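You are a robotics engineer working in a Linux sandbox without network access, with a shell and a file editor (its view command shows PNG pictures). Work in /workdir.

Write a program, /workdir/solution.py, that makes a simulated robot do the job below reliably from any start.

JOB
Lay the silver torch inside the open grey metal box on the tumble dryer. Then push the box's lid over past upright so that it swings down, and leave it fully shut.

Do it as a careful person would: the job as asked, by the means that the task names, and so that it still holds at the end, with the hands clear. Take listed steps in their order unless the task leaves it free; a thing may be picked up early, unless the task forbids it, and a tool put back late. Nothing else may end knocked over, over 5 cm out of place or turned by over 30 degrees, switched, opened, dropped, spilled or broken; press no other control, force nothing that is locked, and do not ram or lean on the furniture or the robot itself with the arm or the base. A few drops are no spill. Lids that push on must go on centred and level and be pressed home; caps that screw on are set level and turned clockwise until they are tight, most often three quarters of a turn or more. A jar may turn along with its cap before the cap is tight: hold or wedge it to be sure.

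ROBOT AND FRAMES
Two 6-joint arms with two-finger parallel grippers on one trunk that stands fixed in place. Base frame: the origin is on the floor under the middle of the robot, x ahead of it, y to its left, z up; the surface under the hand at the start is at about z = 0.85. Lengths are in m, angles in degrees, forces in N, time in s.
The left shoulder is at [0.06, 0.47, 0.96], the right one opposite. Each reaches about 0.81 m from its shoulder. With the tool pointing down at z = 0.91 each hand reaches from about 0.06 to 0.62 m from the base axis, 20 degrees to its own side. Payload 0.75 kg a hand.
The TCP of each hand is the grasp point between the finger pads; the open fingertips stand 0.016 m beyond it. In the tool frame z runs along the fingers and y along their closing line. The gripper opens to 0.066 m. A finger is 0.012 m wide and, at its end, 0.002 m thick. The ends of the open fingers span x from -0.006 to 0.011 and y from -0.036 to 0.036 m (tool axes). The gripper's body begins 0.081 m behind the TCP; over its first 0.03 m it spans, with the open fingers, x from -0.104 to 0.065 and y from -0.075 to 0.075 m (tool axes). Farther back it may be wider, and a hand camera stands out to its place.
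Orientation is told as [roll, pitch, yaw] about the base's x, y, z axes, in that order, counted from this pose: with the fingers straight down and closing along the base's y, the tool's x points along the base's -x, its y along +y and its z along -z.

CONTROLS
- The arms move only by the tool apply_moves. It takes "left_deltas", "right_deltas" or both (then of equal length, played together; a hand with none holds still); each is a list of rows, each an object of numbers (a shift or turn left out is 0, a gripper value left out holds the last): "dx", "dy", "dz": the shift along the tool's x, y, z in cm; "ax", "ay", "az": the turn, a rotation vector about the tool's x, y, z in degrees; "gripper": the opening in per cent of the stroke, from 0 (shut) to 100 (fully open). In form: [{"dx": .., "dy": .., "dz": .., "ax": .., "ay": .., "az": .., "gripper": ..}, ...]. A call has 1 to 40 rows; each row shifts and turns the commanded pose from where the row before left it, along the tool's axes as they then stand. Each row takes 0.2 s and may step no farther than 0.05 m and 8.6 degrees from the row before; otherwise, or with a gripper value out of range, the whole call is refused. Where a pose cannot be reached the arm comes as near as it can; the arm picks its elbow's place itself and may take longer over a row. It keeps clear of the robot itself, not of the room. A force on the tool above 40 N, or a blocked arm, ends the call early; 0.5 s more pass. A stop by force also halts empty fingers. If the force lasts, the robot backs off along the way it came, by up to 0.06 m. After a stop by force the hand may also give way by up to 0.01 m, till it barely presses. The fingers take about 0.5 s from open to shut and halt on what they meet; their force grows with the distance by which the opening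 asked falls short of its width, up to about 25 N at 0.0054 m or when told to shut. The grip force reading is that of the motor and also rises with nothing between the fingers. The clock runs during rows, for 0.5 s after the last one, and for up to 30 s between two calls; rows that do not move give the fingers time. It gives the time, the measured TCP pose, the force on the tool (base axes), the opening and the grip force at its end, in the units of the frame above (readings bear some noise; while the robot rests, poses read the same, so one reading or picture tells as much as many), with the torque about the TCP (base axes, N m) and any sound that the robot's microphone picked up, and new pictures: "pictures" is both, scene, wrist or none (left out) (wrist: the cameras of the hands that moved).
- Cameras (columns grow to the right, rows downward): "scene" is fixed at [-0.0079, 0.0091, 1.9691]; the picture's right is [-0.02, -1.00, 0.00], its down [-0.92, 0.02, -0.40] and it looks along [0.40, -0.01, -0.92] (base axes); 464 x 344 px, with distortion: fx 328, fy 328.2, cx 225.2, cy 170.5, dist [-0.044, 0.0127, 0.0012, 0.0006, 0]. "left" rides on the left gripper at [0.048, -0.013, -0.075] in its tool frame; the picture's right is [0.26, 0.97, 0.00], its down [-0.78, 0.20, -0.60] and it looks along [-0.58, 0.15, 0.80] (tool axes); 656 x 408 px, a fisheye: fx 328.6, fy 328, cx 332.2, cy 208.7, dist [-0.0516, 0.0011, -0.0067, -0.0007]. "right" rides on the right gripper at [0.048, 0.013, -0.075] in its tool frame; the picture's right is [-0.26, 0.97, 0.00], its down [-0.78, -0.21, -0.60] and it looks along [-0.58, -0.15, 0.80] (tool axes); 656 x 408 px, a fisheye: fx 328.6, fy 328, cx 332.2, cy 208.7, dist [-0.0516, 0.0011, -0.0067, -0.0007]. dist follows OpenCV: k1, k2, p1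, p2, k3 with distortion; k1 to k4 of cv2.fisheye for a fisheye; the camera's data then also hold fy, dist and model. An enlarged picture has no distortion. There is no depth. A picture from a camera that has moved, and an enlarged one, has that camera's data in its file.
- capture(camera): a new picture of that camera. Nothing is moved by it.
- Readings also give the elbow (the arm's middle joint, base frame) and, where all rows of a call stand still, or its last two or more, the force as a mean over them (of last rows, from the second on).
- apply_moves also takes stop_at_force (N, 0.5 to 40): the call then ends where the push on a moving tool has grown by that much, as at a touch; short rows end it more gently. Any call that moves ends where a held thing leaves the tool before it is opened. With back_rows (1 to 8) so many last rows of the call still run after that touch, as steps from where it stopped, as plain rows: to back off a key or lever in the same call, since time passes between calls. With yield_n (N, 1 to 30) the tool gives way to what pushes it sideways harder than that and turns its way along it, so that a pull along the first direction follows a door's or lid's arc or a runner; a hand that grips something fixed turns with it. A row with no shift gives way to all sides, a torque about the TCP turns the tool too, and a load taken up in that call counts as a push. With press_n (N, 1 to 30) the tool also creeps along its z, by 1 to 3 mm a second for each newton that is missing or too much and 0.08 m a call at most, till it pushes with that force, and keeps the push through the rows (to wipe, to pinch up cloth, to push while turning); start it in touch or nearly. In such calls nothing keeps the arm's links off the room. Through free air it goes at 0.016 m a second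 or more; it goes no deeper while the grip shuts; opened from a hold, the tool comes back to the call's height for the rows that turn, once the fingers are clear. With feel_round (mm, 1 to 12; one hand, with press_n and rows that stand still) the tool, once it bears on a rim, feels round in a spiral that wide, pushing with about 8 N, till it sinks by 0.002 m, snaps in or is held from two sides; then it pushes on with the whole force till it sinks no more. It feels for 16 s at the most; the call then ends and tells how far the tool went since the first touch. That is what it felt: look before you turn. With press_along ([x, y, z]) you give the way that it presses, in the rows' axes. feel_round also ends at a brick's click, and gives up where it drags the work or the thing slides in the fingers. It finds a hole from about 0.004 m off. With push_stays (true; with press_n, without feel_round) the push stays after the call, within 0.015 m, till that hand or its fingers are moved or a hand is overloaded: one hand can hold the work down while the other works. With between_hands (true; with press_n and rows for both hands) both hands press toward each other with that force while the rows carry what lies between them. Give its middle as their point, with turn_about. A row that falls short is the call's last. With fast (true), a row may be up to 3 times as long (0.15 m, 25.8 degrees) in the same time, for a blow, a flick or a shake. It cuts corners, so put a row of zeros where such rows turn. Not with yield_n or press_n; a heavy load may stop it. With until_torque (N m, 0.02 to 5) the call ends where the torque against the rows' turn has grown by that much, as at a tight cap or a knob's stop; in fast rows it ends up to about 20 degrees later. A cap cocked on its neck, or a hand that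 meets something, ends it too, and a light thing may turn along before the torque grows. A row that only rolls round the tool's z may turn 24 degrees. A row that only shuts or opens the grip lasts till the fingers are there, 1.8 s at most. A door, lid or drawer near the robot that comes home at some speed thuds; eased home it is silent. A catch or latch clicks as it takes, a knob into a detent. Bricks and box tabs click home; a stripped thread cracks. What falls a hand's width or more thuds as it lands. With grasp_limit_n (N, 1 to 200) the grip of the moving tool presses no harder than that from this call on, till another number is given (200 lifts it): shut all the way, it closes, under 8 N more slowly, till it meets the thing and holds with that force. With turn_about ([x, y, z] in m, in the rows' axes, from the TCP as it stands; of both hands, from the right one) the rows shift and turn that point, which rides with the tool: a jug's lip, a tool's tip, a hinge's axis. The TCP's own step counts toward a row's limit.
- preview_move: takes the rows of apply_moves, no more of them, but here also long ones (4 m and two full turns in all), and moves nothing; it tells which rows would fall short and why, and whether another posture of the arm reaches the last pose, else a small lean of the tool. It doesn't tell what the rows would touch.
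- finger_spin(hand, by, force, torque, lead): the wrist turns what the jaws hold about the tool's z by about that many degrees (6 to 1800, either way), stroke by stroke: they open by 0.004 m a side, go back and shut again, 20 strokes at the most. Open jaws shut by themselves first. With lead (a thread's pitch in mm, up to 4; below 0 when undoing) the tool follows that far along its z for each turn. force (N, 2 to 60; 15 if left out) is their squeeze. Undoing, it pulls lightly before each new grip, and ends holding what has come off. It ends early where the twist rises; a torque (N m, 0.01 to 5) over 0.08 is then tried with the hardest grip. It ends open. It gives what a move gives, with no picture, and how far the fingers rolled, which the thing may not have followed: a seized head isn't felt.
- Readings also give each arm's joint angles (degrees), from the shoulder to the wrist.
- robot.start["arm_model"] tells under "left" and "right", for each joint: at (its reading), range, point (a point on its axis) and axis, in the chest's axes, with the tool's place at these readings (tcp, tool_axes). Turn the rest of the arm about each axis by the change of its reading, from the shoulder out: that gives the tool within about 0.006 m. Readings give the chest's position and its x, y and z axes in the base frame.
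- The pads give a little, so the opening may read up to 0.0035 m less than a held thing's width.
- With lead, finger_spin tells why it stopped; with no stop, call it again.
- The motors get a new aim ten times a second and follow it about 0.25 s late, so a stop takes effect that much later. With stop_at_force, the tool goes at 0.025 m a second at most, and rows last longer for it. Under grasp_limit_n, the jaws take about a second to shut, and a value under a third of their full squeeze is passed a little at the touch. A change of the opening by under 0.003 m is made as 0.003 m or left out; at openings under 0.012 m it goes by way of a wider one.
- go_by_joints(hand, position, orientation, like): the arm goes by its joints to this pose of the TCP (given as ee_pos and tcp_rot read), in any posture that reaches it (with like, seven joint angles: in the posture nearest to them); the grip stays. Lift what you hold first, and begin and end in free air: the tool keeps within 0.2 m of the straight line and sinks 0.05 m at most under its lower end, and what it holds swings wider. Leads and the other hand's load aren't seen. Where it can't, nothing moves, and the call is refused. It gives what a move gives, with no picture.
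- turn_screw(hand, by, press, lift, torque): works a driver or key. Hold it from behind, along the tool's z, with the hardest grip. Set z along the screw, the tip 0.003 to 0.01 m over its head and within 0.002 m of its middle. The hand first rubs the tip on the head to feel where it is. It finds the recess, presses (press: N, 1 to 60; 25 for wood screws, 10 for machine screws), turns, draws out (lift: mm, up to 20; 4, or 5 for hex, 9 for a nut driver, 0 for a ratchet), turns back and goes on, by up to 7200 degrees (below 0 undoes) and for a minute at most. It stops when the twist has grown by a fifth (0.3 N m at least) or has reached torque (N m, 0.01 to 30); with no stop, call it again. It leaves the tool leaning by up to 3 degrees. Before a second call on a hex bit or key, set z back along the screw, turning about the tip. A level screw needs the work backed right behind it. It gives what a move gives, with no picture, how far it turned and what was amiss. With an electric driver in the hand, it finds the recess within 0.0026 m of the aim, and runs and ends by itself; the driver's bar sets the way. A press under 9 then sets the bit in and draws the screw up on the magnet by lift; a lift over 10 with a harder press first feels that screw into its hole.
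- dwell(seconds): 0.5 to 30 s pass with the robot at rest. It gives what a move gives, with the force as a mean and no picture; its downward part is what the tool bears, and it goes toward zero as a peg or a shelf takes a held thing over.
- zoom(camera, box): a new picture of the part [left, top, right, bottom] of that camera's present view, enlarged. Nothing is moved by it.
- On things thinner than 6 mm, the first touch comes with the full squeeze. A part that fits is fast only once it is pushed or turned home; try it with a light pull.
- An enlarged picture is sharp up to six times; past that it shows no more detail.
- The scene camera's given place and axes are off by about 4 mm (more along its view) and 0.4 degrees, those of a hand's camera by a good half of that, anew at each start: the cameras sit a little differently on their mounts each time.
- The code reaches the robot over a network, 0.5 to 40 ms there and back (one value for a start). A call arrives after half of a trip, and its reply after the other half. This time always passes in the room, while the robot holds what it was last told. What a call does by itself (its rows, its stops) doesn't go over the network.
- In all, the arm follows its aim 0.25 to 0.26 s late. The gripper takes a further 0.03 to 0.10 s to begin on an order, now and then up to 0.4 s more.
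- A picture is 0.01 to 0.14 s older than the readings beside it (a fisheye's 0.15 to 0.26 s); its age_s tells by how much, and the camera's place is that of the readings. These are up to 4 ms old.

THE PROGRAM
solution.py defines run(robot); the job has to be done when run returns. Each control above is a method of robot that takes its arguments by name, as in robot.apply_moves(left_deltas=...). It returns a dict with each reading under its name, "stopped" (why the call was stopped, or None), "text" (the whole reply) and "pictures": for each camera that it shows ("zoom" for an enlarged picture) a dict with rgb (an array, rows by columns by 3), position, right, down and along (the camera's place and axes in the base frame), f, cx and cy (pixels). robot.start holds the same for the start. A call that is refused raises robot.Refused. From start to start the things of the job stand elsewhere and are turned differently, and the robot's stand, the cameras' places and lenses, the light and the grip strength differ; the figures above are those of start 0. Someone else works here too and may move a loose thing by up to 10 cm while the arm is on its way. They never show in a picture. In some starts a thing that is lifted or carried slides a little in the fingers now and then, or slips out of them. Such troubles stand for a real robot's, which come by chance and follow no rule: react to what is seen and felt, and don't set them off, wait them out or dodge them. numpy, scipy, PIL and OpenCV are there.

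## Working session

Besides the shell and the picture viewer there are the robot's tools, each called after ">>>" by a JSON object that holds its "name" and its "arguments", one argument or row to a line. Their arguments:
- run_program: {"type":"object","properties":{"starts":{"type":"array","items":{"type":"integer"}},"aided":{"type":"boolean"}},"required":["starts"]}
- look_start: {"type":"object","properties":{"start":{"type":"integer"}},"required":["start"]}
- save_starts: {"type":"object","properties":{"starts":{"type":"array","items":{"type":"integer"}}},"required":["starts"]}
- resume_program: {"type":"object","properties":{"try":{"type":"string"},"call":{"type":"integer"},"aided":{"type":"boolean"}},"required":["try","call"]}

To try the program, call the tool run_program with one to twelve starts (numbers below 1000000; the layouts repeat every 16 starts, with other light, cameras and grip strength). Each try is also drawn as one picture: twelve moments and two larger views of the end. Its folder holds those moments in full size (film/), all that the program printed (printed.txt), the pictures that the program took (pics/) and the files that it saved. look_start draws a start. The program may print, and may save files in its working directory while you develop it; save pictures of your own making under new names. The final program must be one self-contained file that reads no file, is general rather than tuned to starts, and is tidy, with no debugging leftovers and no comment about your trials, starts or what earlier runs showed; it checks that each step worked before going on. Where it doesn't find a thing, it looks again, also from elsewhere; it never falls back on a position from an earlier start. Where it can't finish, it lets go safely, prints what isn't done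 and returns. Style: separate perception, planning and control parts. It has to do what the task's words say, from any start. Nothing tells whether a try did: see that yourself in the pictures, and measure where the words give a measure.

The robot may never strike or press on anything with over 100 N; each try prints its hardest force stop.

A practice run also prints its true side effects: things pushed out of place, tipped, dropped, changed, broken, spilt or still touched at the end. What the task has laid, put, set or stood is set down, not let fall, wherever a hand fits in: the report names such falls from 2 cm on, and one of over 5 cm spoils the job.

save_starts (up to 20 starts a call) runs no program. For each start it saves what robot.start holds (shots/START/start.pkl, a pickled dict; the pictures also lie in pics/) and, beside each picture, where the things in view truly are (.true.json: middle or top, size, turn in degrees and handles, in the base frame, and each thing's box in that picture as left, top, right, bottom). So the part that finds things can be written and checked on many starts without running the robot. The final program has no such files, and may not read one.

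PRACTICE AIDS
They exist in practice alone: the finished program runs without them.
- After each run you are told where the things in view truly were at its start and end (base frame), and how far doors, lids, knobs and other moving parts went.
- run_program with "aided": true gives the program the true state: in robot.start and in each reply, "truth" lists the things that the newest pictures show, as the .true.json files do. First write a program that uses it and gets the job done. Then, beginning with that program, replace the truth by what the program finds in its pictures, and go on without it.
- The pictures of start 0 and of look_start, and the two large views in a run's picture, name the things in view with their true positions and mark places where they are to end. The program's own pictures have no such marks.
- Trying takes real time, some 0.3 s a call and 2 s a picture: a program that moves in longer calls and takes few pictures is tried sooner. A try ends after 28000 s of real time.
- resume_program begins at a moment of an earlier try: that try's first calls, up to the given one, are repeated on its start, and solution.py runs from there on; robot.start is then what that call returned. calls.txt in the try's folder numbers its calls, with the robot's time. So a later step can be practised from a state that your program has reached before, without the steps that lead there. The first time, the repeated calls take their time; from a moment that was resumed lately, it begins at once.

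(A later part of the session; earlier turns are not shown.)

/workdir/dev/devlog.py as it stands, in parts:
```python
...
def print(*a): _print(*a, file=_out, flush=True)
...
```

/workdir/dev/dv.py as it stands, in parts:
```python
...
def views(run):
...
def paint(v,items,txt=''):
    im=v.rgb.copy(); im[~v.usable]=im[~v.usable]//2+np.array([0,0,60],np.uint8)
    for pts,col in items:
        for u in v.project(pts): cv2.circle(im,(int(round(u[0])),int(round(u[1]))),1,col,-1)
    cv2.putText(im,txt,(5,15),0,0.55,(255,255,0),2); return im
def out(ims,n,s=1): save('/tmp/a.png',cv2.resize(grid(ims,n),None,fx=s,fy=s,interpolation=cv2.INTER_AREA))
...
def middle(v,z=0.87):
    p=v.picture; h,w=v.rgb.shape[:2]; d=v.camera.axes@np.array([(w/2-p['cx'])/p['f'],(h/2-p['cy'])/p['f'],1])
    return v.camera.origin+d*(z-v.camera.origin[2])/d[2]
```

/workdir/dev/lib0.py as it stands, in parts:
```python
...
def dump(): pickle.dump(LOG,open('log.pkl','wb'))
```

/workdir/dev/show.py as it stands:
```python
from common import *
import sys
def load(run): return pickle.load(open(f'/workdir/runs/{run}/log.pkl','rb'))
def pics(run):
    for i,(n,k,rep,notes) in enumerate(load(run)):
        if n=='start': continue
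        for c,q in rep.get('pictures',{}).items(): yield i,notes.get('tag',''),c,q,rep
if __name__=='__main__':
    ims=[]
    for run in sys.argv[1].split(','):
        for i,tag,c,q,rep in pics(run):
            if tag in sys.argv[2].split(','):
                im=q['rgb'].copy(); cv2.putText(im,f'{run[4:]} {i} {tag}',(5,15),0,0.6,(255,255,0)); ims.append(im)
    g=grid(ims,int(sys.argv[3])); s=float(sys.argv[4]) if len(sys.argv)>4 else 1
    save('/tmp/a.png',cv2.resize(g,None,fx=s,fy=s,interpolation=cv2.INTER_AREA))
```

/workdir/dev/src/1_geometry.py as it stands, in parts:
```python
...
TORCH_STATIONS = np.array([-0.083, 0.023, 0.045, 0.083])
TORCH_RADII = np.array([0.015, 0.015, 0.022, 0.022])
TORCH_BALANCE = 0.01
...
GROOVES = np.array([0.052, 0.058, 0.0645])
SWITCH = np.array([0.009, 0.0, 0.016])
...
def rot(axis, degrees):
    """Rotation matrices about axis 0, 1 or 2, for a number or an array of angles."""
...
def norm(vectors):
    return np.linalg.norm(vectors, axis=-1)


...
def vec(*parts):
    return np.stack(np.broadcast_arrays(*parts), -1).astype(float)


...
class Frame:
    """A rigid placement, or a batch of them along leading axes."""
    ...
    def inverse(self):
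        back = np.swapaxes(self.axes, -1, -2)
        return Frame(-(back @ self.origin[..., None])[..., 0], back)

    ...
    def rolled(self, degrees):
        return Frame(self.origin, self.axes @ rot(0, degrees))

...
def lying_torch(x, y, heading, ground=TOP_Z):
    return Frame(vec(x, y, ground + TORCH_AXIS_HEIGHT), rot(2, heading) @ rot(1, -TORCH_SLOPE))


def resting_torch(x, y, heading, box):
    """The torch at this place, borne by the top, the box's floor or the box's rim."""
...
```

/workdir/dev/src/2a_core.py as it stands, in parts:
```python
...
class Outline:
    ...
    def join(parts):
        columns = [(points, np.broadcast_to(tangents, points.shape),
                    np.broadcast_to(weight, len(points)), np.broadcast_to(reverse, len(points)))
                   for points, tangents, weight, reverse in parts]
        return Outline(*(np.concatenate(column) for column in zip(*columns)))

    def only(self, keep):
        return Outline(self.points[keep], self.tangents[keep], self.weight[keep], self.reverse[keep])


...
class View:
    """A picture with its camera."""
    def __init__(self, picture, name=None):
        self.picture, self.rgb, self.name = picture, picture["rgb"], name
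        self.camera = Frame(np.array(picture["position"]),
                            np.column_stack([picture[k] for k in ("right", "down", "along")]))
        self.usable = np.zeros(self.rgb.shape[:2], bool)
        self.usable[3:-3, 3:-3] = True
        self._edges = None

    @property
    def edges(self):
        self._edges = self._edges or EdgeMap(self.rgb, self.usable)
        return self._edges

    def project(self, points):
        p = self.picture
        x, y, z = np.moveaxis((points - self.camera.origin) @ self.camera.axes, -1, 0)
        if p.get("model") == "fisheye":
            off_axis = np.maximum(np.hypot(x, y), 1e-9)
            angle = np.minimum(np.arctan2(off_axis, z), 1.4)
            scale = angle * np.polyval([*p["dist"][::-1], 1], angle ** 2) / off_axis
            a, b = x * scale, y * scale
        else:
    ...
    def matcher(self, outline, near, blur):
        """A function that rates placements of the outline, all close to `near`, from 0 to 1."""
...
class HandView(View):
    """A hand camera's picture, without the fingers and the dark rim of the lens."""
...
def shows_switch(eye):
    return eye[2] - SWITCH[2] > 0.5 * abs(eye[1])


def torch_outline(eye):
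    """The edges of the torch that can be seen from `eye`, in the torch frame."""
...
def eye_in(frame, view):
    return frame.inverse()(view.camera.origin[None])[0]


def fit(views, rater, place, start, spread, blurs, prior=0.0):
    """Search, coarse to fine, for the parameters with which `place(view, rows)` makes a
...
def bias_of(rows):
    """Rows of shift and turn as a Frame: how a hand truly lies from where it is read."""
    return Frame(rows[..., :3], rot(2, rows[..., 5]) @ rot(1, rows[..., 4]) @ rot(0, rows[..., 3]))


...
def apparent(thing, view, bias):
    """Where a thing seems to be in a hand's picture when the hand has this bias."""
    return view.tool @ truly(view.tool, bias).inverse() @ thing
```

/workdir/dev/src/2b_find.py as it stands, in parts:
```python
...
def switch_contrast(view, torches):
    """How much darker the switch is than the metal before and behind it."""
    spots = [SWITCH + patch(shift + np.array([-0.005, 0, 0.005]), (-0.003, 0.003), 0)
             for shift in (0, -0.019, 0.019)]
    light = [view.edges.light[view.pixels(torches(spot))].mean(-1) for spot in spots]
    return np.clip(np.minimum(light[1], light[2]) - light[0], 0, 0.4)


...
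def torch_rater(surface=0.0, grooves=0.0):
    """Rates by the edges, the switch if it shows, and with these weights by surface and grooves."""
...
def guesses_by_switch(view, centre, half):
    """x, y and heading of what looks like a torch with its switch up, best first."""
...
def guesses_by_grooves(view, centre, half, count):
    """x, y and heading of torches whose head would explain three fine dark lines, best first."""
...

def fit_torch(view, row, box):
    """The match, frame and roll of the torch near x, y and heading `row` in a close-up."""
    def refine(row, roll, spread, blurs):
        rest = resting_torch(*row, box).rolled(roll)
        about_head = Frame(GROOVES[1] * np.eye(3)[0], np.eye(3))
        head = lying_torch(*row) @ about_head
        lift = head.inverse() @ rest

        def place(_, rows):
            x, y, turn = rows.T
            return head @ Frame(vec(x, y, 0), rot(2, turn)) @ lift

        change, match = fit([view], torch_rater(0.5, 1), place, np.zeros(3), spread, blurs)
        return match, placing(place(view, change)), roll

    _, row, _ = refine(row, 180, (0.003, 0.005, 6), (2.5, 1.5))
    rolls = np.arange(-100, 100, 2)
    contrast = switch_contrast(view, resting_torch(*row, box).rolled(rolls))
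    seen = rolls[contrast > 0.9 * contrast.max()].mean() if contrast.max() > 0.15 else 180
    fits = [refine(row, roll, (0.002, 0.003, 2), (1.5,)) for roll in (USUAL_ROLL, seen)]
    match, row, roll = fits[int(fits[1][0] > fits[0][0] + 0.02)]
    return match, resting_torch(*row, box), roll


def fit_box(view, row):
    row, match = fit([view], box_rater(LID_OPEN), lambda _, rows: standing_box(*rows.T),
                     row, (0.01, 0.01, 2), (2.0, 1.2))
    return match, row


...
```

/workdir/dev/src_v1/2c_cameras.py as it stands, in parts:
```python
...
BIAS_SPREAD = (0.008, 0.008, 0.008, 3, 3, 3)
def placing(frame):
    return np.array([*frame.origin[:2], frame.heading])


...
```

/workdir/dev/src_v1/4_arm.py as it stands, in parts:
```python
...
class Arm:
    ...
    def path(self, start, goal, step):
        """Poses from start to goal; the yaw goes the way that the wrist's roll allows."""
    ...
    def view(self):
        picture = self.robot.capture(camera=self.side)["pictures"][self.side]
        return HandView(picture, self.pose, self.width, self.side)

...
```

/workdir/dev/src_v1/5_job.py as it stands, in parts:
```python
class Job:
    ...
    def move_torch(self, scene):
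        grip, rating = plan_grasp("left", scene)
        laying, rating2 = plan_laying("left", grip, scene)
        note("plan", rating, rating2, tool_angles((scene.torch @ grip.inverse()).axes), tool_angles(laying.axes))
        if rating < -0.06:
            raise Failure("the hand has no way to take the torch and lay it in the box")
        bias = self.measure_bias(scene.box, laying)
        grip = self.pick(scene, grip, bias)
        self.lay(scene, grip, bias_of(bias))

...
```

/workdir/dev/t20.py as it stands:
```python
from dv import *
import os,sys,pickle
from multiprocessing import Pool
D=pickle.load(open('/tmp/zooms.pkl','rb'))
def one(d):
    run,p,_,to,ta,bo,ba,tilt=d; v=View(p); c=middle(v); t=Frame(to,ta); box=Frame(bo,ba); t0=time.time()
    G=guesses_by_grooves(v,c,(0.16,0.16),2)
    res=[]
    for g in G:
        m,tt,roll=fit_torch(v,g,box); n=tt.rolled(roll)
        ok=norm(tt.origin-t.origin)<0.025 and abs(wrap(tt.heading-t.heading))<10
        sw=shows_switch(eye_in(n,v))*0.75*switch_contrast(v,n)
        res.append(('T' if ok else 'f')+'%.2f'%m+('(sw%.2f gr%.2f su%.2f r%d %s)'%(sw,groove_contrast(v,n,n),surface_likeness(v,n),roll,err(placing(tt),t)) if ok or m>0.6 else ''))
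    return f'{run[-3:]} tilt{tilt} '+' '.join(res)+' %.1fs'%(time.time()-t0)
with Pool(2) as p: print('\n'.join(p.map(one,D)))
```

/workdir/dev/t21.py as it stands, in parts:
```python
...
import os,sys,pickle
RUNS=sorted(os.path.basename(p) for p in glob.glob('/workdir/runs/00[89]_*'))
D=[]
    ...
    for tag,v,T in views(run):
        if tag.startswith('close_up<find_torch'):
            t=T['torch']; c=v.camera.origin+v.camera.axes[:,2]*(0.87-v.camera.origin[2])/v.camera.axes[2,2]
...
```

```bash
cd /workdir/dev; cat > t23.py <<'E'
from dv import *
import os,sys,pickle
D=pickle.load(open('/tmp/zooms.pkl','rb'))
ims=[]
for k in (12,13,30,22):
    run,p,_,to,ta,bo,ba,tilt=D[k]; v=View(p); c=middle(v); t=Frame(to,ta); box=Frame(bo,ba)
    G=guesses_by_grooves(v,c,(0.16,0.16),2)+guesses_by_switch(v,c,(0.13,0.13))[:2]
    R=[fit_torch(v,g,box) for g in G]; print([round(r[0],2) for r in R])
    m,tt,roll=max(R,key=lambda r:r[0]); n=tt.rolled(roll)
    im=paint(v,[(n(torch_outline(eye_in(n,v)).points),(255,0,0))],f'{run[-3:]} {m:.2f} {roll:.0f}')
    ims.append(cv2.resize(im,None,fx=1.7,fy=1.7))
out(ims,2)
E
python t23.py
```

```text
[0.41, 1.17, 0.4, 0.23, 1.15, 1.16]
[0.1, 0.98, 0.35, 0.2, 0.98, 0.59]
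[0.99, 0.26, 0.99, 0.26, 0.99, 0.35]
[-0.04, 0.43, 0.11, 0.04, 0.79, 0.89]
```

View /tmp/a.png

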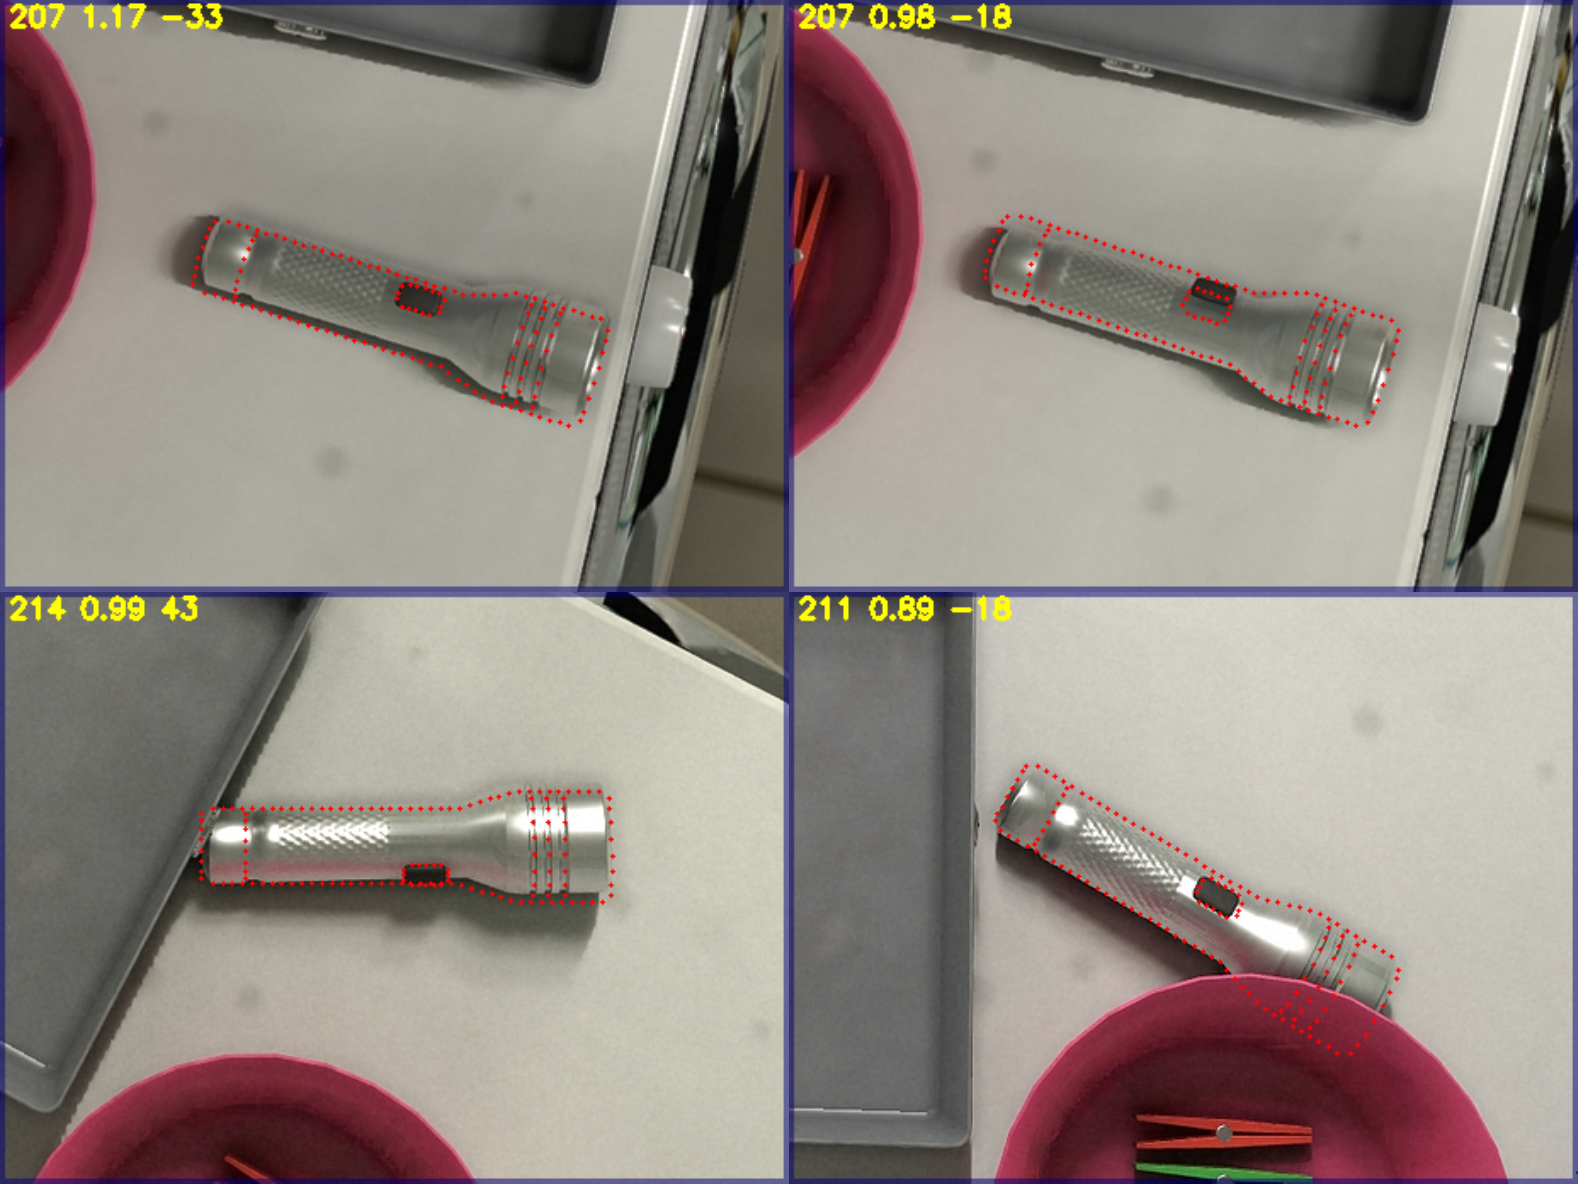

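```bash
cd /workdir/dev; cat > t24.py <<'E'
from dv import *
import dv,os,sys,pickle
D=pickle.load(open('/tmp/zooms.pkl','rb'))
S=[]
for run,p,_,to,ta,bo,ba,tilt in D:
    v=View(p); c=middle(v); t=Frame(to,ta); box=Frame(bo,ba)
    if tilt: continue
    G=guesses_by_grooves(v,c,(0.16,0.16),1)
    m,tt,roll=max([fit_torch(v,g,box) for g in G],key=lambda r:r[0])
    if m>1: S.append((v,tt.rolled(-18)))
print(len(S))
def score():
    o=[]
    for v,n in S:
        row,m=fit([v],torch_rater(),lambda _,r: n@Frame(vec(r[...,0],r[...,1],0),rot(2,r[...,2])),np.zeros(3),(0.002,0.002,1),(1.0,))
        o.append(m)
    return np.mean(o)
for rb,rh in ((0.015,0.022),(0.015,0.0212),(0.015,0.0205),(0.0145,0.0212),(0.0145,0.0205),(0.014,0.021),(0.0145,0.02)):
    TORCH_RADII[:]=(rb,rb,rh,rh); print(rb,rh,'%.4f'%score())
E
OMP_NUM_THREADS=1 python t24.py
```

```text
26
0.015 0.022 0.6877
0.015 0.0212 0.6853
0.015 0.0205 0.6595
0.0145 0.0212 0.6963
0.0145 0.0205 0.6704
0.014 0.021 0.6744
0.0145 0.02 0.6550
```

```bash
cd /workdir/dev; python - <<'E'
def sub(path, old, new):
    s=open(path).read(); assert s.count(old)==1,(path,old,s.count(old)); open(path,'w').write(s.replace(old,new))
sub('src/1_geometry.py',"[0.015, 0.015, 0.022, 0.022]","[0.0147, 0.0147, 0.0215, 0.0215]")
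sub('src/2a_core.py',"eye[2] - SWITCH[2] > 0.5 * abs(eye[1])","eye[2] - SWITCH[2] > 0.3 * abs(eye[1])")
f='src/2b_find.py'
s=open(f).read()
a=s.index("def fit_torch"); b=s.index("def fit_box")
s=s[:a]+'''def fit_torch(view, row, box):
    """The torch near x, y and heading `row` in a close-up: its match, and its rolled frame."""
    def refine(torch, roll, spread, blurs):
        row = placing(torch)
        head = lying_torch(*row) @ Frame(vec(GROOVES[1], 0, 0), np.eye(3))
        lift = head.inverse() @ resting_torch(*row, box)

        def place(_, rows):
            x, y, turn, more_roll = rows.T
            return (head @ Frame(vec(x, y, 0), rot(2, turn)) @ lift).rolled(roll + more_roll)

        change, match = fit([view], torch_rater(0.5, 1), place, np.zeros(4), spread, blurs, 0.002)
        return match, place(view, change)

    _, torch = refine(lying_torch(*row), 180, (0.003, 0.005, 6, 0.1), (2.5, 1.5))
    rolls = np.arange(-100, 100, 2)
    contrast = switch_contrast(view, resting_torch(*placing(torch), box).rolled(rolls))
    roll = rolls[contrast > 0.9 * contrast.max()].mean() if contrast.max() > 0.15 else 180
    return refine(torch, roll, (0.002, 0.003, 2, 10), (1.5,))


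'''+s[b:]
open(f,'w').write(s)
sub('src/1_geometry.py',"""    @property
    def heading(self):""","""    @property
    def roll(self):
        return np.degrees(np.arctan2(self.axes[..., 2, 1], self.axes[..., 2, 2]))

    @property
    def heading(self):""")
s=open('t20.py').read()
s=s.replace("m,tt,roll=fit_torch(v,g,box); n=tt.rolled(roll)","m,tt=fit_torch(v,g,box); n=tt; roll=n.roll").replace("m>0.6","m>0.5")
open('t20.py','w').write(s)
E
OMP_NUM_THREADS=1 python t20.py
```

```text
200 tilt0 f0.39 T1.10(sw0.30 gr0.22 su0.24 r-17 (11,3,0)) f-0.01 T1.11(sw0.30 gr0.23 su0.23 r-16 (11,4,0)) 3.7s
200 tilt0 f0.11 f0.09 f0.25 T1.16(sw0.30 gr0.29 su0.35 r-16 (11,3,1)) 3.3s
200 tilt0 T0.98(sw0.30 gr0.21 su0.24 r-18 (11,3,0)) f-0.07 f0.19 f-0.15 3.2s
203 tilt0 f0.41 T1.25(sw0.30 gr0.30 su0.54 r-17 (2,-2,0)) f0.34 f-0.02 3.4s
203 tilt0 T1.16(sw0.30 gr0.30 su0.27 r-18 (2,-3,0)) f0.05 f0.09 f-0.35 3.2s
204 tilt0 f0.24 T1.07(sw0.30 gr0.27 su0.28 r-29 (-7,-1,3)) f0.59(sw0.00 gr0.13 su0.28 r166 (4,10,-179)) f0.09 4.0s
204 tilt0 T1.15(sw0.30 gr0.27 su0.46 r-17 (-5,0,1)) f0.21 f0.35 f0.01 3.6s
205 tilt0 T1.20(sw0.30 gr0.28 su0.39 r-18 (-6,0,1)) f0.44 f0.24 f0.11 3.7s
205 tilt0 f0.20 T1.08(sw0.30 gr0.23 su0.37 r-18 (-6,0,0)) f0.07 f0.23 3.4s
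206 tilt0 T1.16(sw0.30 gr0.30 su0.45 r-11 (-2,-2,1)) f0.23 f0.14 f0.36 3.2s
206 tilt0 T1.18(sw0.30 gr0.25 su0.22 r-18 (0,-4,0)) f0.20 f0.25 f0.36 3.1s
206 tilt0 f0.47 T1.12(sw0.30 gr0.29 su0.12 r-20 (-1,-1,0)) f-0.07 f0.26 3.1s
207 tilt0 f0.28 T1.22(sw0.30 gr0.17 su0.49 r-18 (13,-2,0)) f0.42 f0.29 3.2s
207 tilt36 f0.12 T1.08(sw0.30 gr0.15 su0.44 r-32 (14,-2,1)) f0.35 f0.24 3.1s
208 tilt0 T1.15(sw0.30 gr0.30 su0.13 r-17 (1,10,0)) f0.33 f-0.03 f0.02 3.3s
208 tilt0 T1.11(sw0.30 gr0.30 su0.28 r-13 (1,10,0)) f0.29 f-0.07 f0.13 3.1s
208 tilt0 T1.08(sw0.30 gr0.28 su0.32 r-15 (0,10,0)) f0.59(sw0.28 gr0.26 su-0.18 r-4 (119,3,171)) f0.48 f0.49 3.1s
209 tilt0 f0.39 T1.31(sw0.30 gr0.30 su0.39 r-17 (4,14,0)) f0.17 f0.15 3.3s
209 tilt0 f0.35 f-0.10 f0.24 f0.61(sw0.29 gr-0.00 su-0.06 r66 (-157,38,-83)) 3.0s
210 tilt0 f0.34 T1.32(sw0.30 gr0.30 su0.44 r-18 (-3,3,1)) f0.14 f0.47 3.5s
210 tilt0 f0.47 T1.06(sw0.30 gr0.21 su0.39 r-15 (-3,2,1)) f0.83(sw0.30 gr0.09 su0.37 r-17 (11,9,-176)) f-0.07 3.2s
211 tilt0 T1.14(sw0.30 gr0.24 su0.25 r-18 (6,6,0)) f0.26 f-0.27 f0.03 3.0s
211 tilt0 f-0.05 f0.51(sw0.00 gr0.14 su0.24 r-165 (153,32,118)) f0.17 f0.04 3.1s
211 tilt0 T1.07(sw0.30 gr0.28 su0.44 r-11 (4,7,0)) f0.17 f0.62(sw0.00 gr0.02 su0.52 r-102 (40,-87,1)) f0.29 2.8s
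212 tilt0 T1.08(sw0.30 gr0.24 su0.24 r-3 (0,-2,0)) f0.26 f0.03 f0.02 2.9s
212 tilt0 T1.16(sw0.30 gr0.26 su0.33 r-17 (1,0,0)) f0.08 f-0.06 f0.11 2.9s
213 tilt0 f0.30 T1.34(sw0.30 gr0.29 su0.41 r-17 (-2,9,0)) f0.48 f0.22 3.0s
213 tilt0 f0.57(sw0.30 gr0.24 su-0.29 r8 (108,-28,177)) T1.09(sw0.30 gr0.27 su0.19 r-18 (-2,10,0)) f0.51(sw0.00 gr0.14 su0.21 r-176 (0,9,-178)) f0.04 3.3s
214 tilt0 T1.20(sw0.30 gr0.24 su0.42 r-18 (4,1,0)) f0.53(sw0.00 gr0.19 su0.15 r171 (100,60,170)) f0.10 f0.11 2.9s
214 tilt0 T1.20(sw0.30 gr0.24 su0.37 r-19 (5,0,0)) f0.41 f0.32 f0.22 3.0s
214 tilt72 T1.00(sw0.30 gr0.30 su0.19 r36 (7,2,-2)) f0.28 T1.00(sw0.30 gr0.30 su0.20 r35 (7,2,-2)) f0.28 3.3s
215 tilt0 f0.35 T1.29(sw0.30 gr0.30 su0.49 r-17 (3,4,0)) f0.47 f0.40 3.2s
215 tilt0 f-0.07 f0.15 f0.30 f0.33 3.1s
```

```bash
cd /workdir/dev; cat > t25.py <<'E'
from dv import *
import os,sys,pickle
from multiprocessing import Pool
RUNS=sorted(os.path.basename(p) for p in glob.glob('/workdir/runs/00[89]_*'))
def hb(views,rater,thing,expected,rs):
    return fit(views,rater,lambda view,rows: apparent(thing.rolled(rows[...,6]),view,bias_of(rows)),[*expected,0],(*BIAS_SPREAD,rs),(14,7,3.5,2),prior=0.003)
def edges_only(view,near,blur):
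    o=torch_outline(eye_in(near,view)); return view.matcher(o.only(o.weight<2),near,blur)
def one(run):
    o=[]; V=list(views(run)); txt=open(f'/workdir/runs/{run}/out.txt').read().splitlines()
    biases=[np.array(l.split('[')[1].strip(']').split(),float) for l in txt if ' bias ' in l]; nb=-1; n=0
    for k,(tag,v,T) in enumerate(V):
        if tag.startswith('close_up<find_torch'):
            c=middle(v); G=guesses_by_grooves(v,c,(0.16,0.16),2)+guesses_by_switch(v,c,(0.13,0.13))[:1]
            zoom=(v,G,T['box']); vs=[]
        if 'measure_bias' in tag and 'measure_bias' not in V[k-1][0]: nb+=1
        if tag.startswith('view<approach'):
            n+=1
            if n>5: break
            if not vs: m,t=max((fit_torch(zoom[0],g,zoom[2]) for g in zoom[1]),key=lambda r:r[0])
            vs.append(v); exp=biases[nb]*(1e-3,1e-3,1e-3,0,0,0); r=f'{run[-3:]} n{len(vs)} zoom {m:.2f} roll {t.roll:.0f} '
            for name,th,rs in (('fix',t,0.1),('free',t,10),('hid',t.rolled(180),0.1)):
                b,mm=hb(vs,torch_rater(),th,exp,rs)
                e=min(edges_only(w,apparent(th,w,bias_of(b)),2)(apparent(th,w,bias_of(b))) for w in vs)
                lat=(b[:3]@rot(2,t.heading))*1000
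                r+=f'| {name} {mm:.2f} e{e:.2f} [{lat[0]:.0f} {lat[1]:.0f} {lat[2]:.0f}] r{b[6]:.0f}'
            o.append(r)
    return '\n'.join(o)
with Pool(2) as p: print('\n'.join(p.map(one,RUNS)))
E
OMP_NUM_THREADS=1 python t25.py
```

```text
204 n1 zoom 1.07 roll -30 | fix 0.77 e0.44 [-8 11 0] r0| free 0.79 e0.45 [-8 -3 3] r11| hid 0.46 e0.47 [-11 -5 1] r-0
204 n2 zoom 1.07 roll -30 | fix 0.66 e0.44 [-8 -5 1] r0| free 0.78 e0.44 [-8 -5 1] r11| hid 0.43 e0.44 [-8 -5 1] r-0
205 n1 zoom 1.20 roll -18 | fix 0.74 e0.40 [-7 -2 11] r-0| free 0.74 e0.40 [-8 -3 11] r0| hid 0.40 e0.40 [-9 -2 11] r-0
205 n2 zoom 1.20 roll -18 | fix 0.71 e0.36 [-7 -3 5] r-0| free 0.70 e0.35 [-8 -3 5] r0| hid 0.36 e0.36 [-10 -3 6] r-0
206 n1 zoom 1.16 roll -11 | fix 0.70 e0.34 [1 -4 2] r-0| free 0.70 e0.36 [2 4 -9] r-8| hid 0.37 e0.37 [2 5 -10] r-0
206 n2 zoom 1.16 roll -11 | fix 0.03 e0.03 [-1 -4 0] r-0| free 0.03 e0.03 [-1 1 1] r-4| hid 0.03 e0.03 [-2 7 -8] r0
206 n1 zoom 1.18 roll -19 | fix 0.77 e0.44 [-1 1 0] r0| free 0.77 e0.44 [-1 2 -0] r-0| hid 0.44 e0.44 [-4 3 -1] r-0
206 n2 zoom 1.18 roll -19 | fix 0.75 e0.42 [2 6 -2] r-0| free 0.76 e0.43 [1 6 -2] r-3| hid 0.43 e0.43 [-1 6 -3] r-0
207 n1 zoom 1.22 roll -18 | fix 0.78 e0.43 [-9 4 -1] r-0| free 0.78 e0.43 [-9 4 -2] r0| hid 0.34 e0.31 [16 -19 22] r-0
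207 n2 zoom 1.22 roll -18 | fix 0.72 e0.37 [-8 2 1] r0| free 0.72 e0.37 [-8 2 1] r0| hid 0.38 e0.38 [-9 2 0] r0
207 n1 zoom 1.08 roll -32 | fix 0.62 e0.35 [-14 -5 -2] r0| free 0.67 e0.36 [-12 3 -4] r-16| hid 0.38 e0.38 [-9 2 -4] r-0
207 n1 zoom 0.77 roll -35 | fix 0.73 e0.37 [-10 6 10] r-0| free 0.71 e0.35 [-5 5 14] r4| hid 0.29 e0.31 [-6 -29 -8] r-0
207 n1 zoom 1.09 roll -32 | fix 0.63 e0.30 [-14 -11 -4] r0| free 0.67 e0.33 [-13 1 -4] r-14| hid 0.36 e0.35 [-10 4 -4] r0
208 n1 zoom 1.15 roll -18 | fix 0.86 e0.53 [9 -4 3] r-0| free 0.86 e0.54 [9 -3 3] r-1| hid 0.55 e0.54 [5 -3 1] r0
208 n2 zoom 1.15 roll -18 | fix 0.02 e0.02 [10 -5 4] r-0| free 0.02 e0.02 [9 -4 4] r-1| hid 0.02 e0.02 [8 -4 3] r-0
208 n1 zoom 1.11 roll -14 | fix 0.77 e0.44 [9 -7 4] r-0| free 0.78 e0.44 [9 -1 4] r-4| hid 0.45 e0.45 [7 1 3] r0
208 n2 zoom 1.11 roll -14 | fix 0.75 e0.43 [10 -2 1] r-0| free 0.77 e0.43 [10 -2 2] r-3| hid 0.43 e0.43 [9 -1 1] r0
209 n1 zoom 1.32 roll -17 | fix 0.80 e0.48 [-11 -4 9] r0| free 0.79 e0.48 [-11 -2 9] r-3| hid 0.47 e0.48 [-11 -2 10] r0
209 n2 zoom 1.32 roll -17 | fix 0.78 e0.46 [-12 -4 4] r0| free 0.77 e0.46 [-12 -4 3] r-1| hid 0.46 e0.47 [-13 -4 4] r0
209 n1 zoom 0.72 roll -4 | fix 0.48 e0.24 [2 10 14] r0| free 0.57 e0.26 [-2 7 20] r24| hid 0.25 e0.25 [3 3 9] r-0
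209 n1 zoom 0.72 roll 2 | fix 0.53 e0.24 [-9 17 25] r0| free 0.57 e0.26 [-5 8 21] r19| hid 0.27 e0.26 [-3 4 19] r-0
209 n1 zoom 0.68 roll -30 | fix 0.46 e0.18 [5 12 16] r0| free 0.50 e0.19 [2 20 8] r-16| hid 0.29 e0.30 [-11 21 -24] r-0
210 n1 zoom 1.32 roll -19 | fix 0.78 e0.47 [-2 -2 1] r0| free 0.69 e0.34 [-1 -5 4] r9| hid 0.25 e0.25 [-1 -13 21] r0
210 n2 zoom 1.32 roll -19 | fix 0.77 e0.46 [-1 -6 -1] r0| free 0.78 e0.47 [-1 -6 -1] r3| hid 0.21 e0.20 [8 -5 17] r0
211 n1 zoom 1.15 roll -17 | fix 0.76 e0.41 [16 2 -2] r-0| free 0.76 e0.41 [16 5 -2] r-2| hid 0.26 e0.26 [21 4 20] r-0
211 n2 zoom 1.15 roll -17 | fix 0.02 e0.03 [16 2 -3] r0| free 0.02 e0.02 [16 2 -3] r-0| hid 0.01 e0.01 [11 6 -3] r-0
211 n1 zoom 0.81 roll 5 | fix 0.51 e0.14 [2 -3 3] r0| free 0.52 e0.16 [-10 -4 -2] r4| hid 0.21 e0.18 [-13 -6 3] r-0
211 n2 zoom 0.81 roll 5 | fix 0.50 e0.13 [-1 -4 5] r0| free 0.48 e0.13 [-5 -10 3] r16| hid 0.18 e0.17 [-14 -8 9] r0
212 n1 zoom 1.08 roll -4 | fix 0.67 e0.34 [7 -13 9] r-0| free 0.62 e0.28 [-9 -2 -3] r-12| hid 0.42 e0.42 [4 1 6] r-0
212 n2 zoom 1.08 roll -4 | fix 0.58 e0.23 [4 -3 9] r0| free 0.68 e0.35 [3 0 7] r-16| hid 0.41 e0.41 [-0 -0 6] r-0
213 n1 zoom 1.34 roll -18 | fix 0.68 e0.35 [-10 0 2] r0| free 0.64 e0.28 [-11 -0 11] r4| hid 0.30 e0.29 [-14 -10 15] r0
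213 n2 zoom 1.34 roll -18 | fix 0.66 e0.34 [-8 -7 -0] r0| free 0.69 e0.35 [-8 -8 -0] r5| hid 0.19 e0.20 [-3 -17 15] r-0
214 n1 zoom 1.20 roll -19 | fix 0.76 e0.41 [0 -4 6] r-0| free 0.76 e0.41 [-0 -7 6] r2| hid 0.42 e0.41 [-1 -8 4] r-0
214 n2 zoom 1.20 roll -19 | fix 0.18 e-0.00 [-0 -1 3] r-0| free 0.19 e0.00 [-1 3 3] r-2| hid -0.00 e-0.00 [-0 -7 6] r0
214 n1 zoom 1.21 roll -19 | fix 0.76 e0.42 [-1 -4 5] r0| free 0.76 e0.41 [-0 -7 5] r3| hid 0.43 e0.42 [-2 -5 4] r-0
214 n2 zoom 1.21 roll -19 | fix 0.76 e0.42 [-0 -5 5] r0| free 0.76 e0.42 [-0 -5 4] r1| hid 0.42 e0.42 [-1 -5 3] r0
214 n1 zoom 1.00 roll 36 | fix 0.64 e0.33 [-1 0 14] r0| free 0.51 e0.24 [2 -1 20] r-25| hid 0.48 e0.48 [-1 -7 9] r0
215 n1 zoom 1.29 roll -18 | fix 0.79 e0.47 [-10 -5 1] r-0| free 0.80 e0.46 [-10 -8 3] r3| hid 0.47 e0.47 [-14 -8 1] r-0
215 n2 zoom 1.29 roll -18 | fix 0.75 e0.39 [-12 -3 -2] r0| free 0.76 e0.40 [-12 -3 -2] r1| hid 0.43 e0.42 [-14 -2 -2] r-0
```

```bash
cd /workdir/dev; cat > t26.py <<'E'
from dv import *
import os,sys,pickle
RUNS=sorted(os.path.basename(p) for p in glob.glob('/workdir/runs/00[89]_*'))
out_=[]
for run in RUNS:
    V=list(views(run)); txt=open(f'/workdir/runs/{run}/out.txt').read().splitlines() if os.path.exists(f'/workdir/runs/{run}/out.txt') else []
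    biases=[np.array(l.split('[')[1].strip(']').split(),float) for l in txt if ' bias ' in l]; nb=-1; n=0
    if not biases: continue
    for k,(tag,v,T) in enumerate(V):
        if tag.startswith('close_up<find_torch'): zoom=(v,T['box'],T['torch']); vs=[]
        if 'measure_bias' in tag and 'measure_bias' not in V[k-1][0]: nb+=1
        if tag.startswith('view<approach'):
            if not vs:
                z=zoom[0]; c=middle(z); G=guesses_by_grooves(z,c,(0.16,0.16),2)+guesses_by_switch(z,c,(0.13,0.13))[:3]
                m,t=max((fit_torch(z,g,zoom[1]) for g in G),key=lambda r:r[0])
            vs.append((v.picture,v.tool.origin,v.tool.axes,v.rep['left_grip_width']))
            good=norm(t.origin-T['torch'].origin)<0.025 and norm(T['torch'].origin-zoom[2].origin)<0.005
            out_.append((run,list(vs),t.origin,t.axes,biases[nb]*(1e-3,1e-3,1e-3,0,0,0),good,m))
            n+=1
            if n>4: break
pickle.dump(out_,open('/tmp/wrist.pkl','wb')); print(len(out_))
E
python t26.py
cat > t27.py <<'E'
from dv import *
import os,sys,pickle
from multiprocessing import Pool
D=pickle.load(open('/tmp/wrist.pkl','rb'))
def hb(views,rater,thing,expected,rs,blurs):
    return fit(views,rater,lambda view,rows: apparent(thing.rolled(rows[...,6]),view,bias_of(rows)),[*expected,0],(*BIAS_SPREAD,rs),blurs,prior=0.003)
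def multi(views,rater,thing,expected,rs):
    R=[hb(views,rater,thing,expected,rs,(14,7,3.5,2)[k:]) for k in range(3)]
    k=int(np.argmax([r[1] for r in R])); return (*R[k],k)
def one(d):
    run,vs,to,ta,exp,good,m=d; t=Frame(to,ta); vs=[HandView(p,Frame(o,a),w,'left') for p,o,a,w in vs]
    r=f'{run[-3:]} n{len(vs)} {"ok " if good else "BAD"} z{m:.2f} '
    for name,th,rater in (('free',t,torch_rater()),('hid',t.rolled(180),torch_rater()),('hid+g',t.rolled(180),torch_rater(0,0.5))):
        b,mm,k=multi(vs,rater,th,exp,10)
        lat=(b[:3]@rot(2,t.heading))*1000
        r+=f'| {name} {mm:.2f} k{k} [{lat[0]:.0f} {lat[1]:.0f} {lat[2]:.0f}] r{b[6]:.0f}'
    return r
with Pool(2) as p: print('\n'.join(p.map(one,D)))
E
OMP_NUM_THREADS=1 timeout 550 python t27.py
```

```text
39
204 n1 ok  z1.07 | free 0.79 k0 [-8 -3 3] r11| hid 0.46 k1 [-13 -6 0] r-7| hid+g 0.52 k0 [-11 -5 -0] r-3
204 n2 ok  z1.07 | free 0.78 k1 [-8 -5 1] r11| hid 0.44 k2 [-9 -4 0] r-5| hid+g 0.47 k0 [-8 -5 1] r-10
205 n1 ok  z1.20 | free 0.74 k2 [-7 -3 12] r0| hid 0.41 k1 [-11 -1 9] r10| hid+g 0.47 k0 [-4 -3 14] r4
205 n2 ok  z1.20 | free 0.71 k2 [-7 -3 4] r-0| hid 0.36 k2 [-11 -3 5] r-6| hid+g 0.42 k2 [-11 -3 4] r-7
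206 n1 ok  z1.16 | free 0.71 k2 [2 4 -10] r-9| hid 0.36 k2 [0 5 -11] r5| hid+g 0.47 k0 [-1 5 -9] r7
206 n2 BAD z1.16 | free 0.04 k1 [-1 2 1] r-5| hid 0.04 k2 [-1 6 -10] r13| hid+g 0.00 k2 [-1 3 1] r14
206 n1 ok  z1.18 | free 0.77 k1 [-1 1 0] r-0| hid 0.44 k2 [-4 3 -2] r1| hid+g 0.59 k0 [-4 3 -4] r9
206 n2 ok  z1.18 | free 0.76 k2 [1 6 -2] r-3| hid 0.43 k0 [0 6 -3] r1| hid+g 0.58 k1 [0 6 -2] r2
207 n1 ok  z1.22 | free 0.78 k2 [-9 3 -2] r0| hid 0.44 k2 [-9 3 -2] r5| hid+g 0.43 k2 [-10 4 -2] r2
207 n2 ok  z1.22 | free 0.72 k0 [-8 2 1] r0| hid 0.39 k2 [-10 2 -0] r9| hid+g 0.41 k0 [-8 2 1] r12
207 n1 ok  z1.08 | free 0.68 k1 [-12 2 -3] r-17| hid 0.38 k0 [-10 2 -4] r-12| hid+g 0.35 k0 [-12 4 1] r-3
207 n1 ok  z0.77 | free 0.71 k0 [-5 5 14] r4| hid 0.32 k1 [0 -31 -15] r-1| hid+g 0.44 k0 [1 -2 21] r-15
207 n1 ok  z1.09 | free 0.67 k0 [-13 1 -4] r-14| hid 0.36 k0 [-10 1 -3] r-12| hid+g 0.32 k2 [-11 5 2] r-0
208 n1 BAD z1.15 | free 0.86 k0 [9 -4 4] r-1| hid 0.55 k1 [4 -3 1] r-4| hid+g 0.60 k1 [6 -3 3] r-3
208 n2 BAD z1.15 | free 0.02 k1 [9 -4 4] r-1| hid 0.02 k1 [9 -4 3] r-4| hid+g 0.01 k2 [8 -4 2] r3
208 n1 ok  z1.11 | free 0.78 k0 [9 -1 4] r-4| hid 0.46 k1 [8 -1 5] r1| hid+g 0.52 k2 [6 -1 3] r2
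208 n2 ok  z1.11 | free 0.77 k1 [10 -2 1] r-3| hid 0.43 k1 [9 -1 1] r-10| hid+g 0.45 k0 [9 -1 1] r-14
209 n1 ok  z1.32 | free 0.80 k2 [-11 -2 9] r-3| hid 0.48 k2 [-12 -4 9] r-8| hid+g 0.64 k2 [-12 -1 8] r-11
209 n2 ok  z1.32 | free 0.78 k1 [-12 -4 4] r-0| hid 0.47 k1 [-13 -4 4] r-9| hid+g 0.61 k1 [-13 -4 3] r-9
209 n1 BAD z0.72 | free 0.57 k0 [-2 7 20] r24| hid 0.27 k1 [-3 4 19] r-3| hid+g 0.33 k1 [1 2 20] r-7
209 n1 BAD z0.73 | free 0.52 k2 [4 -8 17] r1| hid 0.31 k2 [5 -1 15] r7| hid+g 0.34 k0 [20 -16 31] r-6
209 n1 BAD z0.73 | free 0.50 k0 [5 -23 -1] r28| hid 0.25 k1 [-12 -4 19] r-6| hid+g 0.29 k1 [-9 -1 23] r9
210 n1 ok  z1.32 | free 0.78 k2 [-1 -2 1] r1| hid 0.48 k2 [-5 -2 -0] r-2| hid+g 0.62 k2 [-5 -1 -0] r-2
210 n2 ok  z1.32 | free 0.78 k1 [-1 -6 -1] r3| hid 0.48 k1 [-3 -6 -1] r-3| hid+g 0.62 k1 [-3 -6 -2] r-3
211 n1 ok  z1.15 | free 0.76 k1 [16 5 -2] r-3| hid 0.41 k2 [13 6 -4] r5| hid+g 0.54 k2 [14 6 -5] r5
211 n2 BAD z1.15 | free 0.02 k2 [16 2 -4] r1| hid 0.03 k1 [12 2 -5] r12| hid+g 0.03 k1 [12 2 -5] r11
211 n1 ok  z0.91 | free 0.72 k0 [15 8 -2] r-20| hid 0.37 k2 [12 10 -2] r2| hid+g 0.44 k2 [15 9 -1] r2
211 n2 ok  z0.91 | free 0.70 k1 [17 10 -2] r-21| hid 0.36 k2 [17 10 -0] r-2| hid+g 0.42 k1 [18 10 -0] r-5
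212 n1 ok  z1.08 | free 0.71 k0 [6 -1 5] r-15| hid 0.43 k2 [4 1 5] r2| hid+g 0.47 k2 [12 2 -0] r0
212 n2 ok  z1.08 | free 0.70 k0 [4 0 7] r-17| hid 0.42 k1 [-1 -0 6] r3| hid+g 0.40 k0 [-1 -0 6] r-4
213 n1 ok  z1.34 | free 0.66 k2 [-10 1 -0] r-0| hid 0.30 k0 [-13 -7 15] r-1| hid+g 0.43 k2 [-13 2 -1] r8
213 n2 ok  z1.34 | free 0.69 k0 [-8 -8 -0] r5| hid 0.27 k2 [-6 -8 -0] r-1| hid+g 0.36 k2 [-8 -8 -0] r9
214 n1 ok  z1.20 | free 0.76 k1 [0 -6 6] r2| hid 0.42 k0 [-1 -6 4] r2| hid+g 0.50 k0 [-0 -8 5] r3
214 n2 BAD z1.20 | free 0.19 k0 [-1 3 3] r-2| hid 0.08 k1 [-4 -1 11] r-10| hid+g 0.07 k0 [-4 -2 13] r-12
214 n1 ok  z1.21 | free 0.76 k1 [-0 -7 6] r3| hid 0.43 k2 [-2 -7 5] r7| hid+g 0.53 k1 [-1 -4 3] r14
214 n2 ok  z1.21 | free 0.76 k1 [0 -5 4] r2| hid 0.42 k0 [-1 -5 3] r-0| hid+g 0.49 k2 [-1 -5 3] r5
214 n1 ok  z1.00 | free 0.73 k2 [0 -5 6] r20| hid 0.49 k2 [-3 -10 8] r-7| hid+g 0.49 k2 [-2 -8 9] r-7
215 n1 ok  z1.29 | free 0.80 k0 [-10 -8 3] r3| hid 0.47 k0 [-13 -9 1] r3| hid+g 0.48 k1 [-14 -9 1] r3
215 n2 ok  z1.29 | free 0.76 k0 [-12 -3 -2] r1| hid 0.44 k0 [-13 -2 -3] r-5| hid+g 0.42 k1 [-16 -2 -2] r0
```

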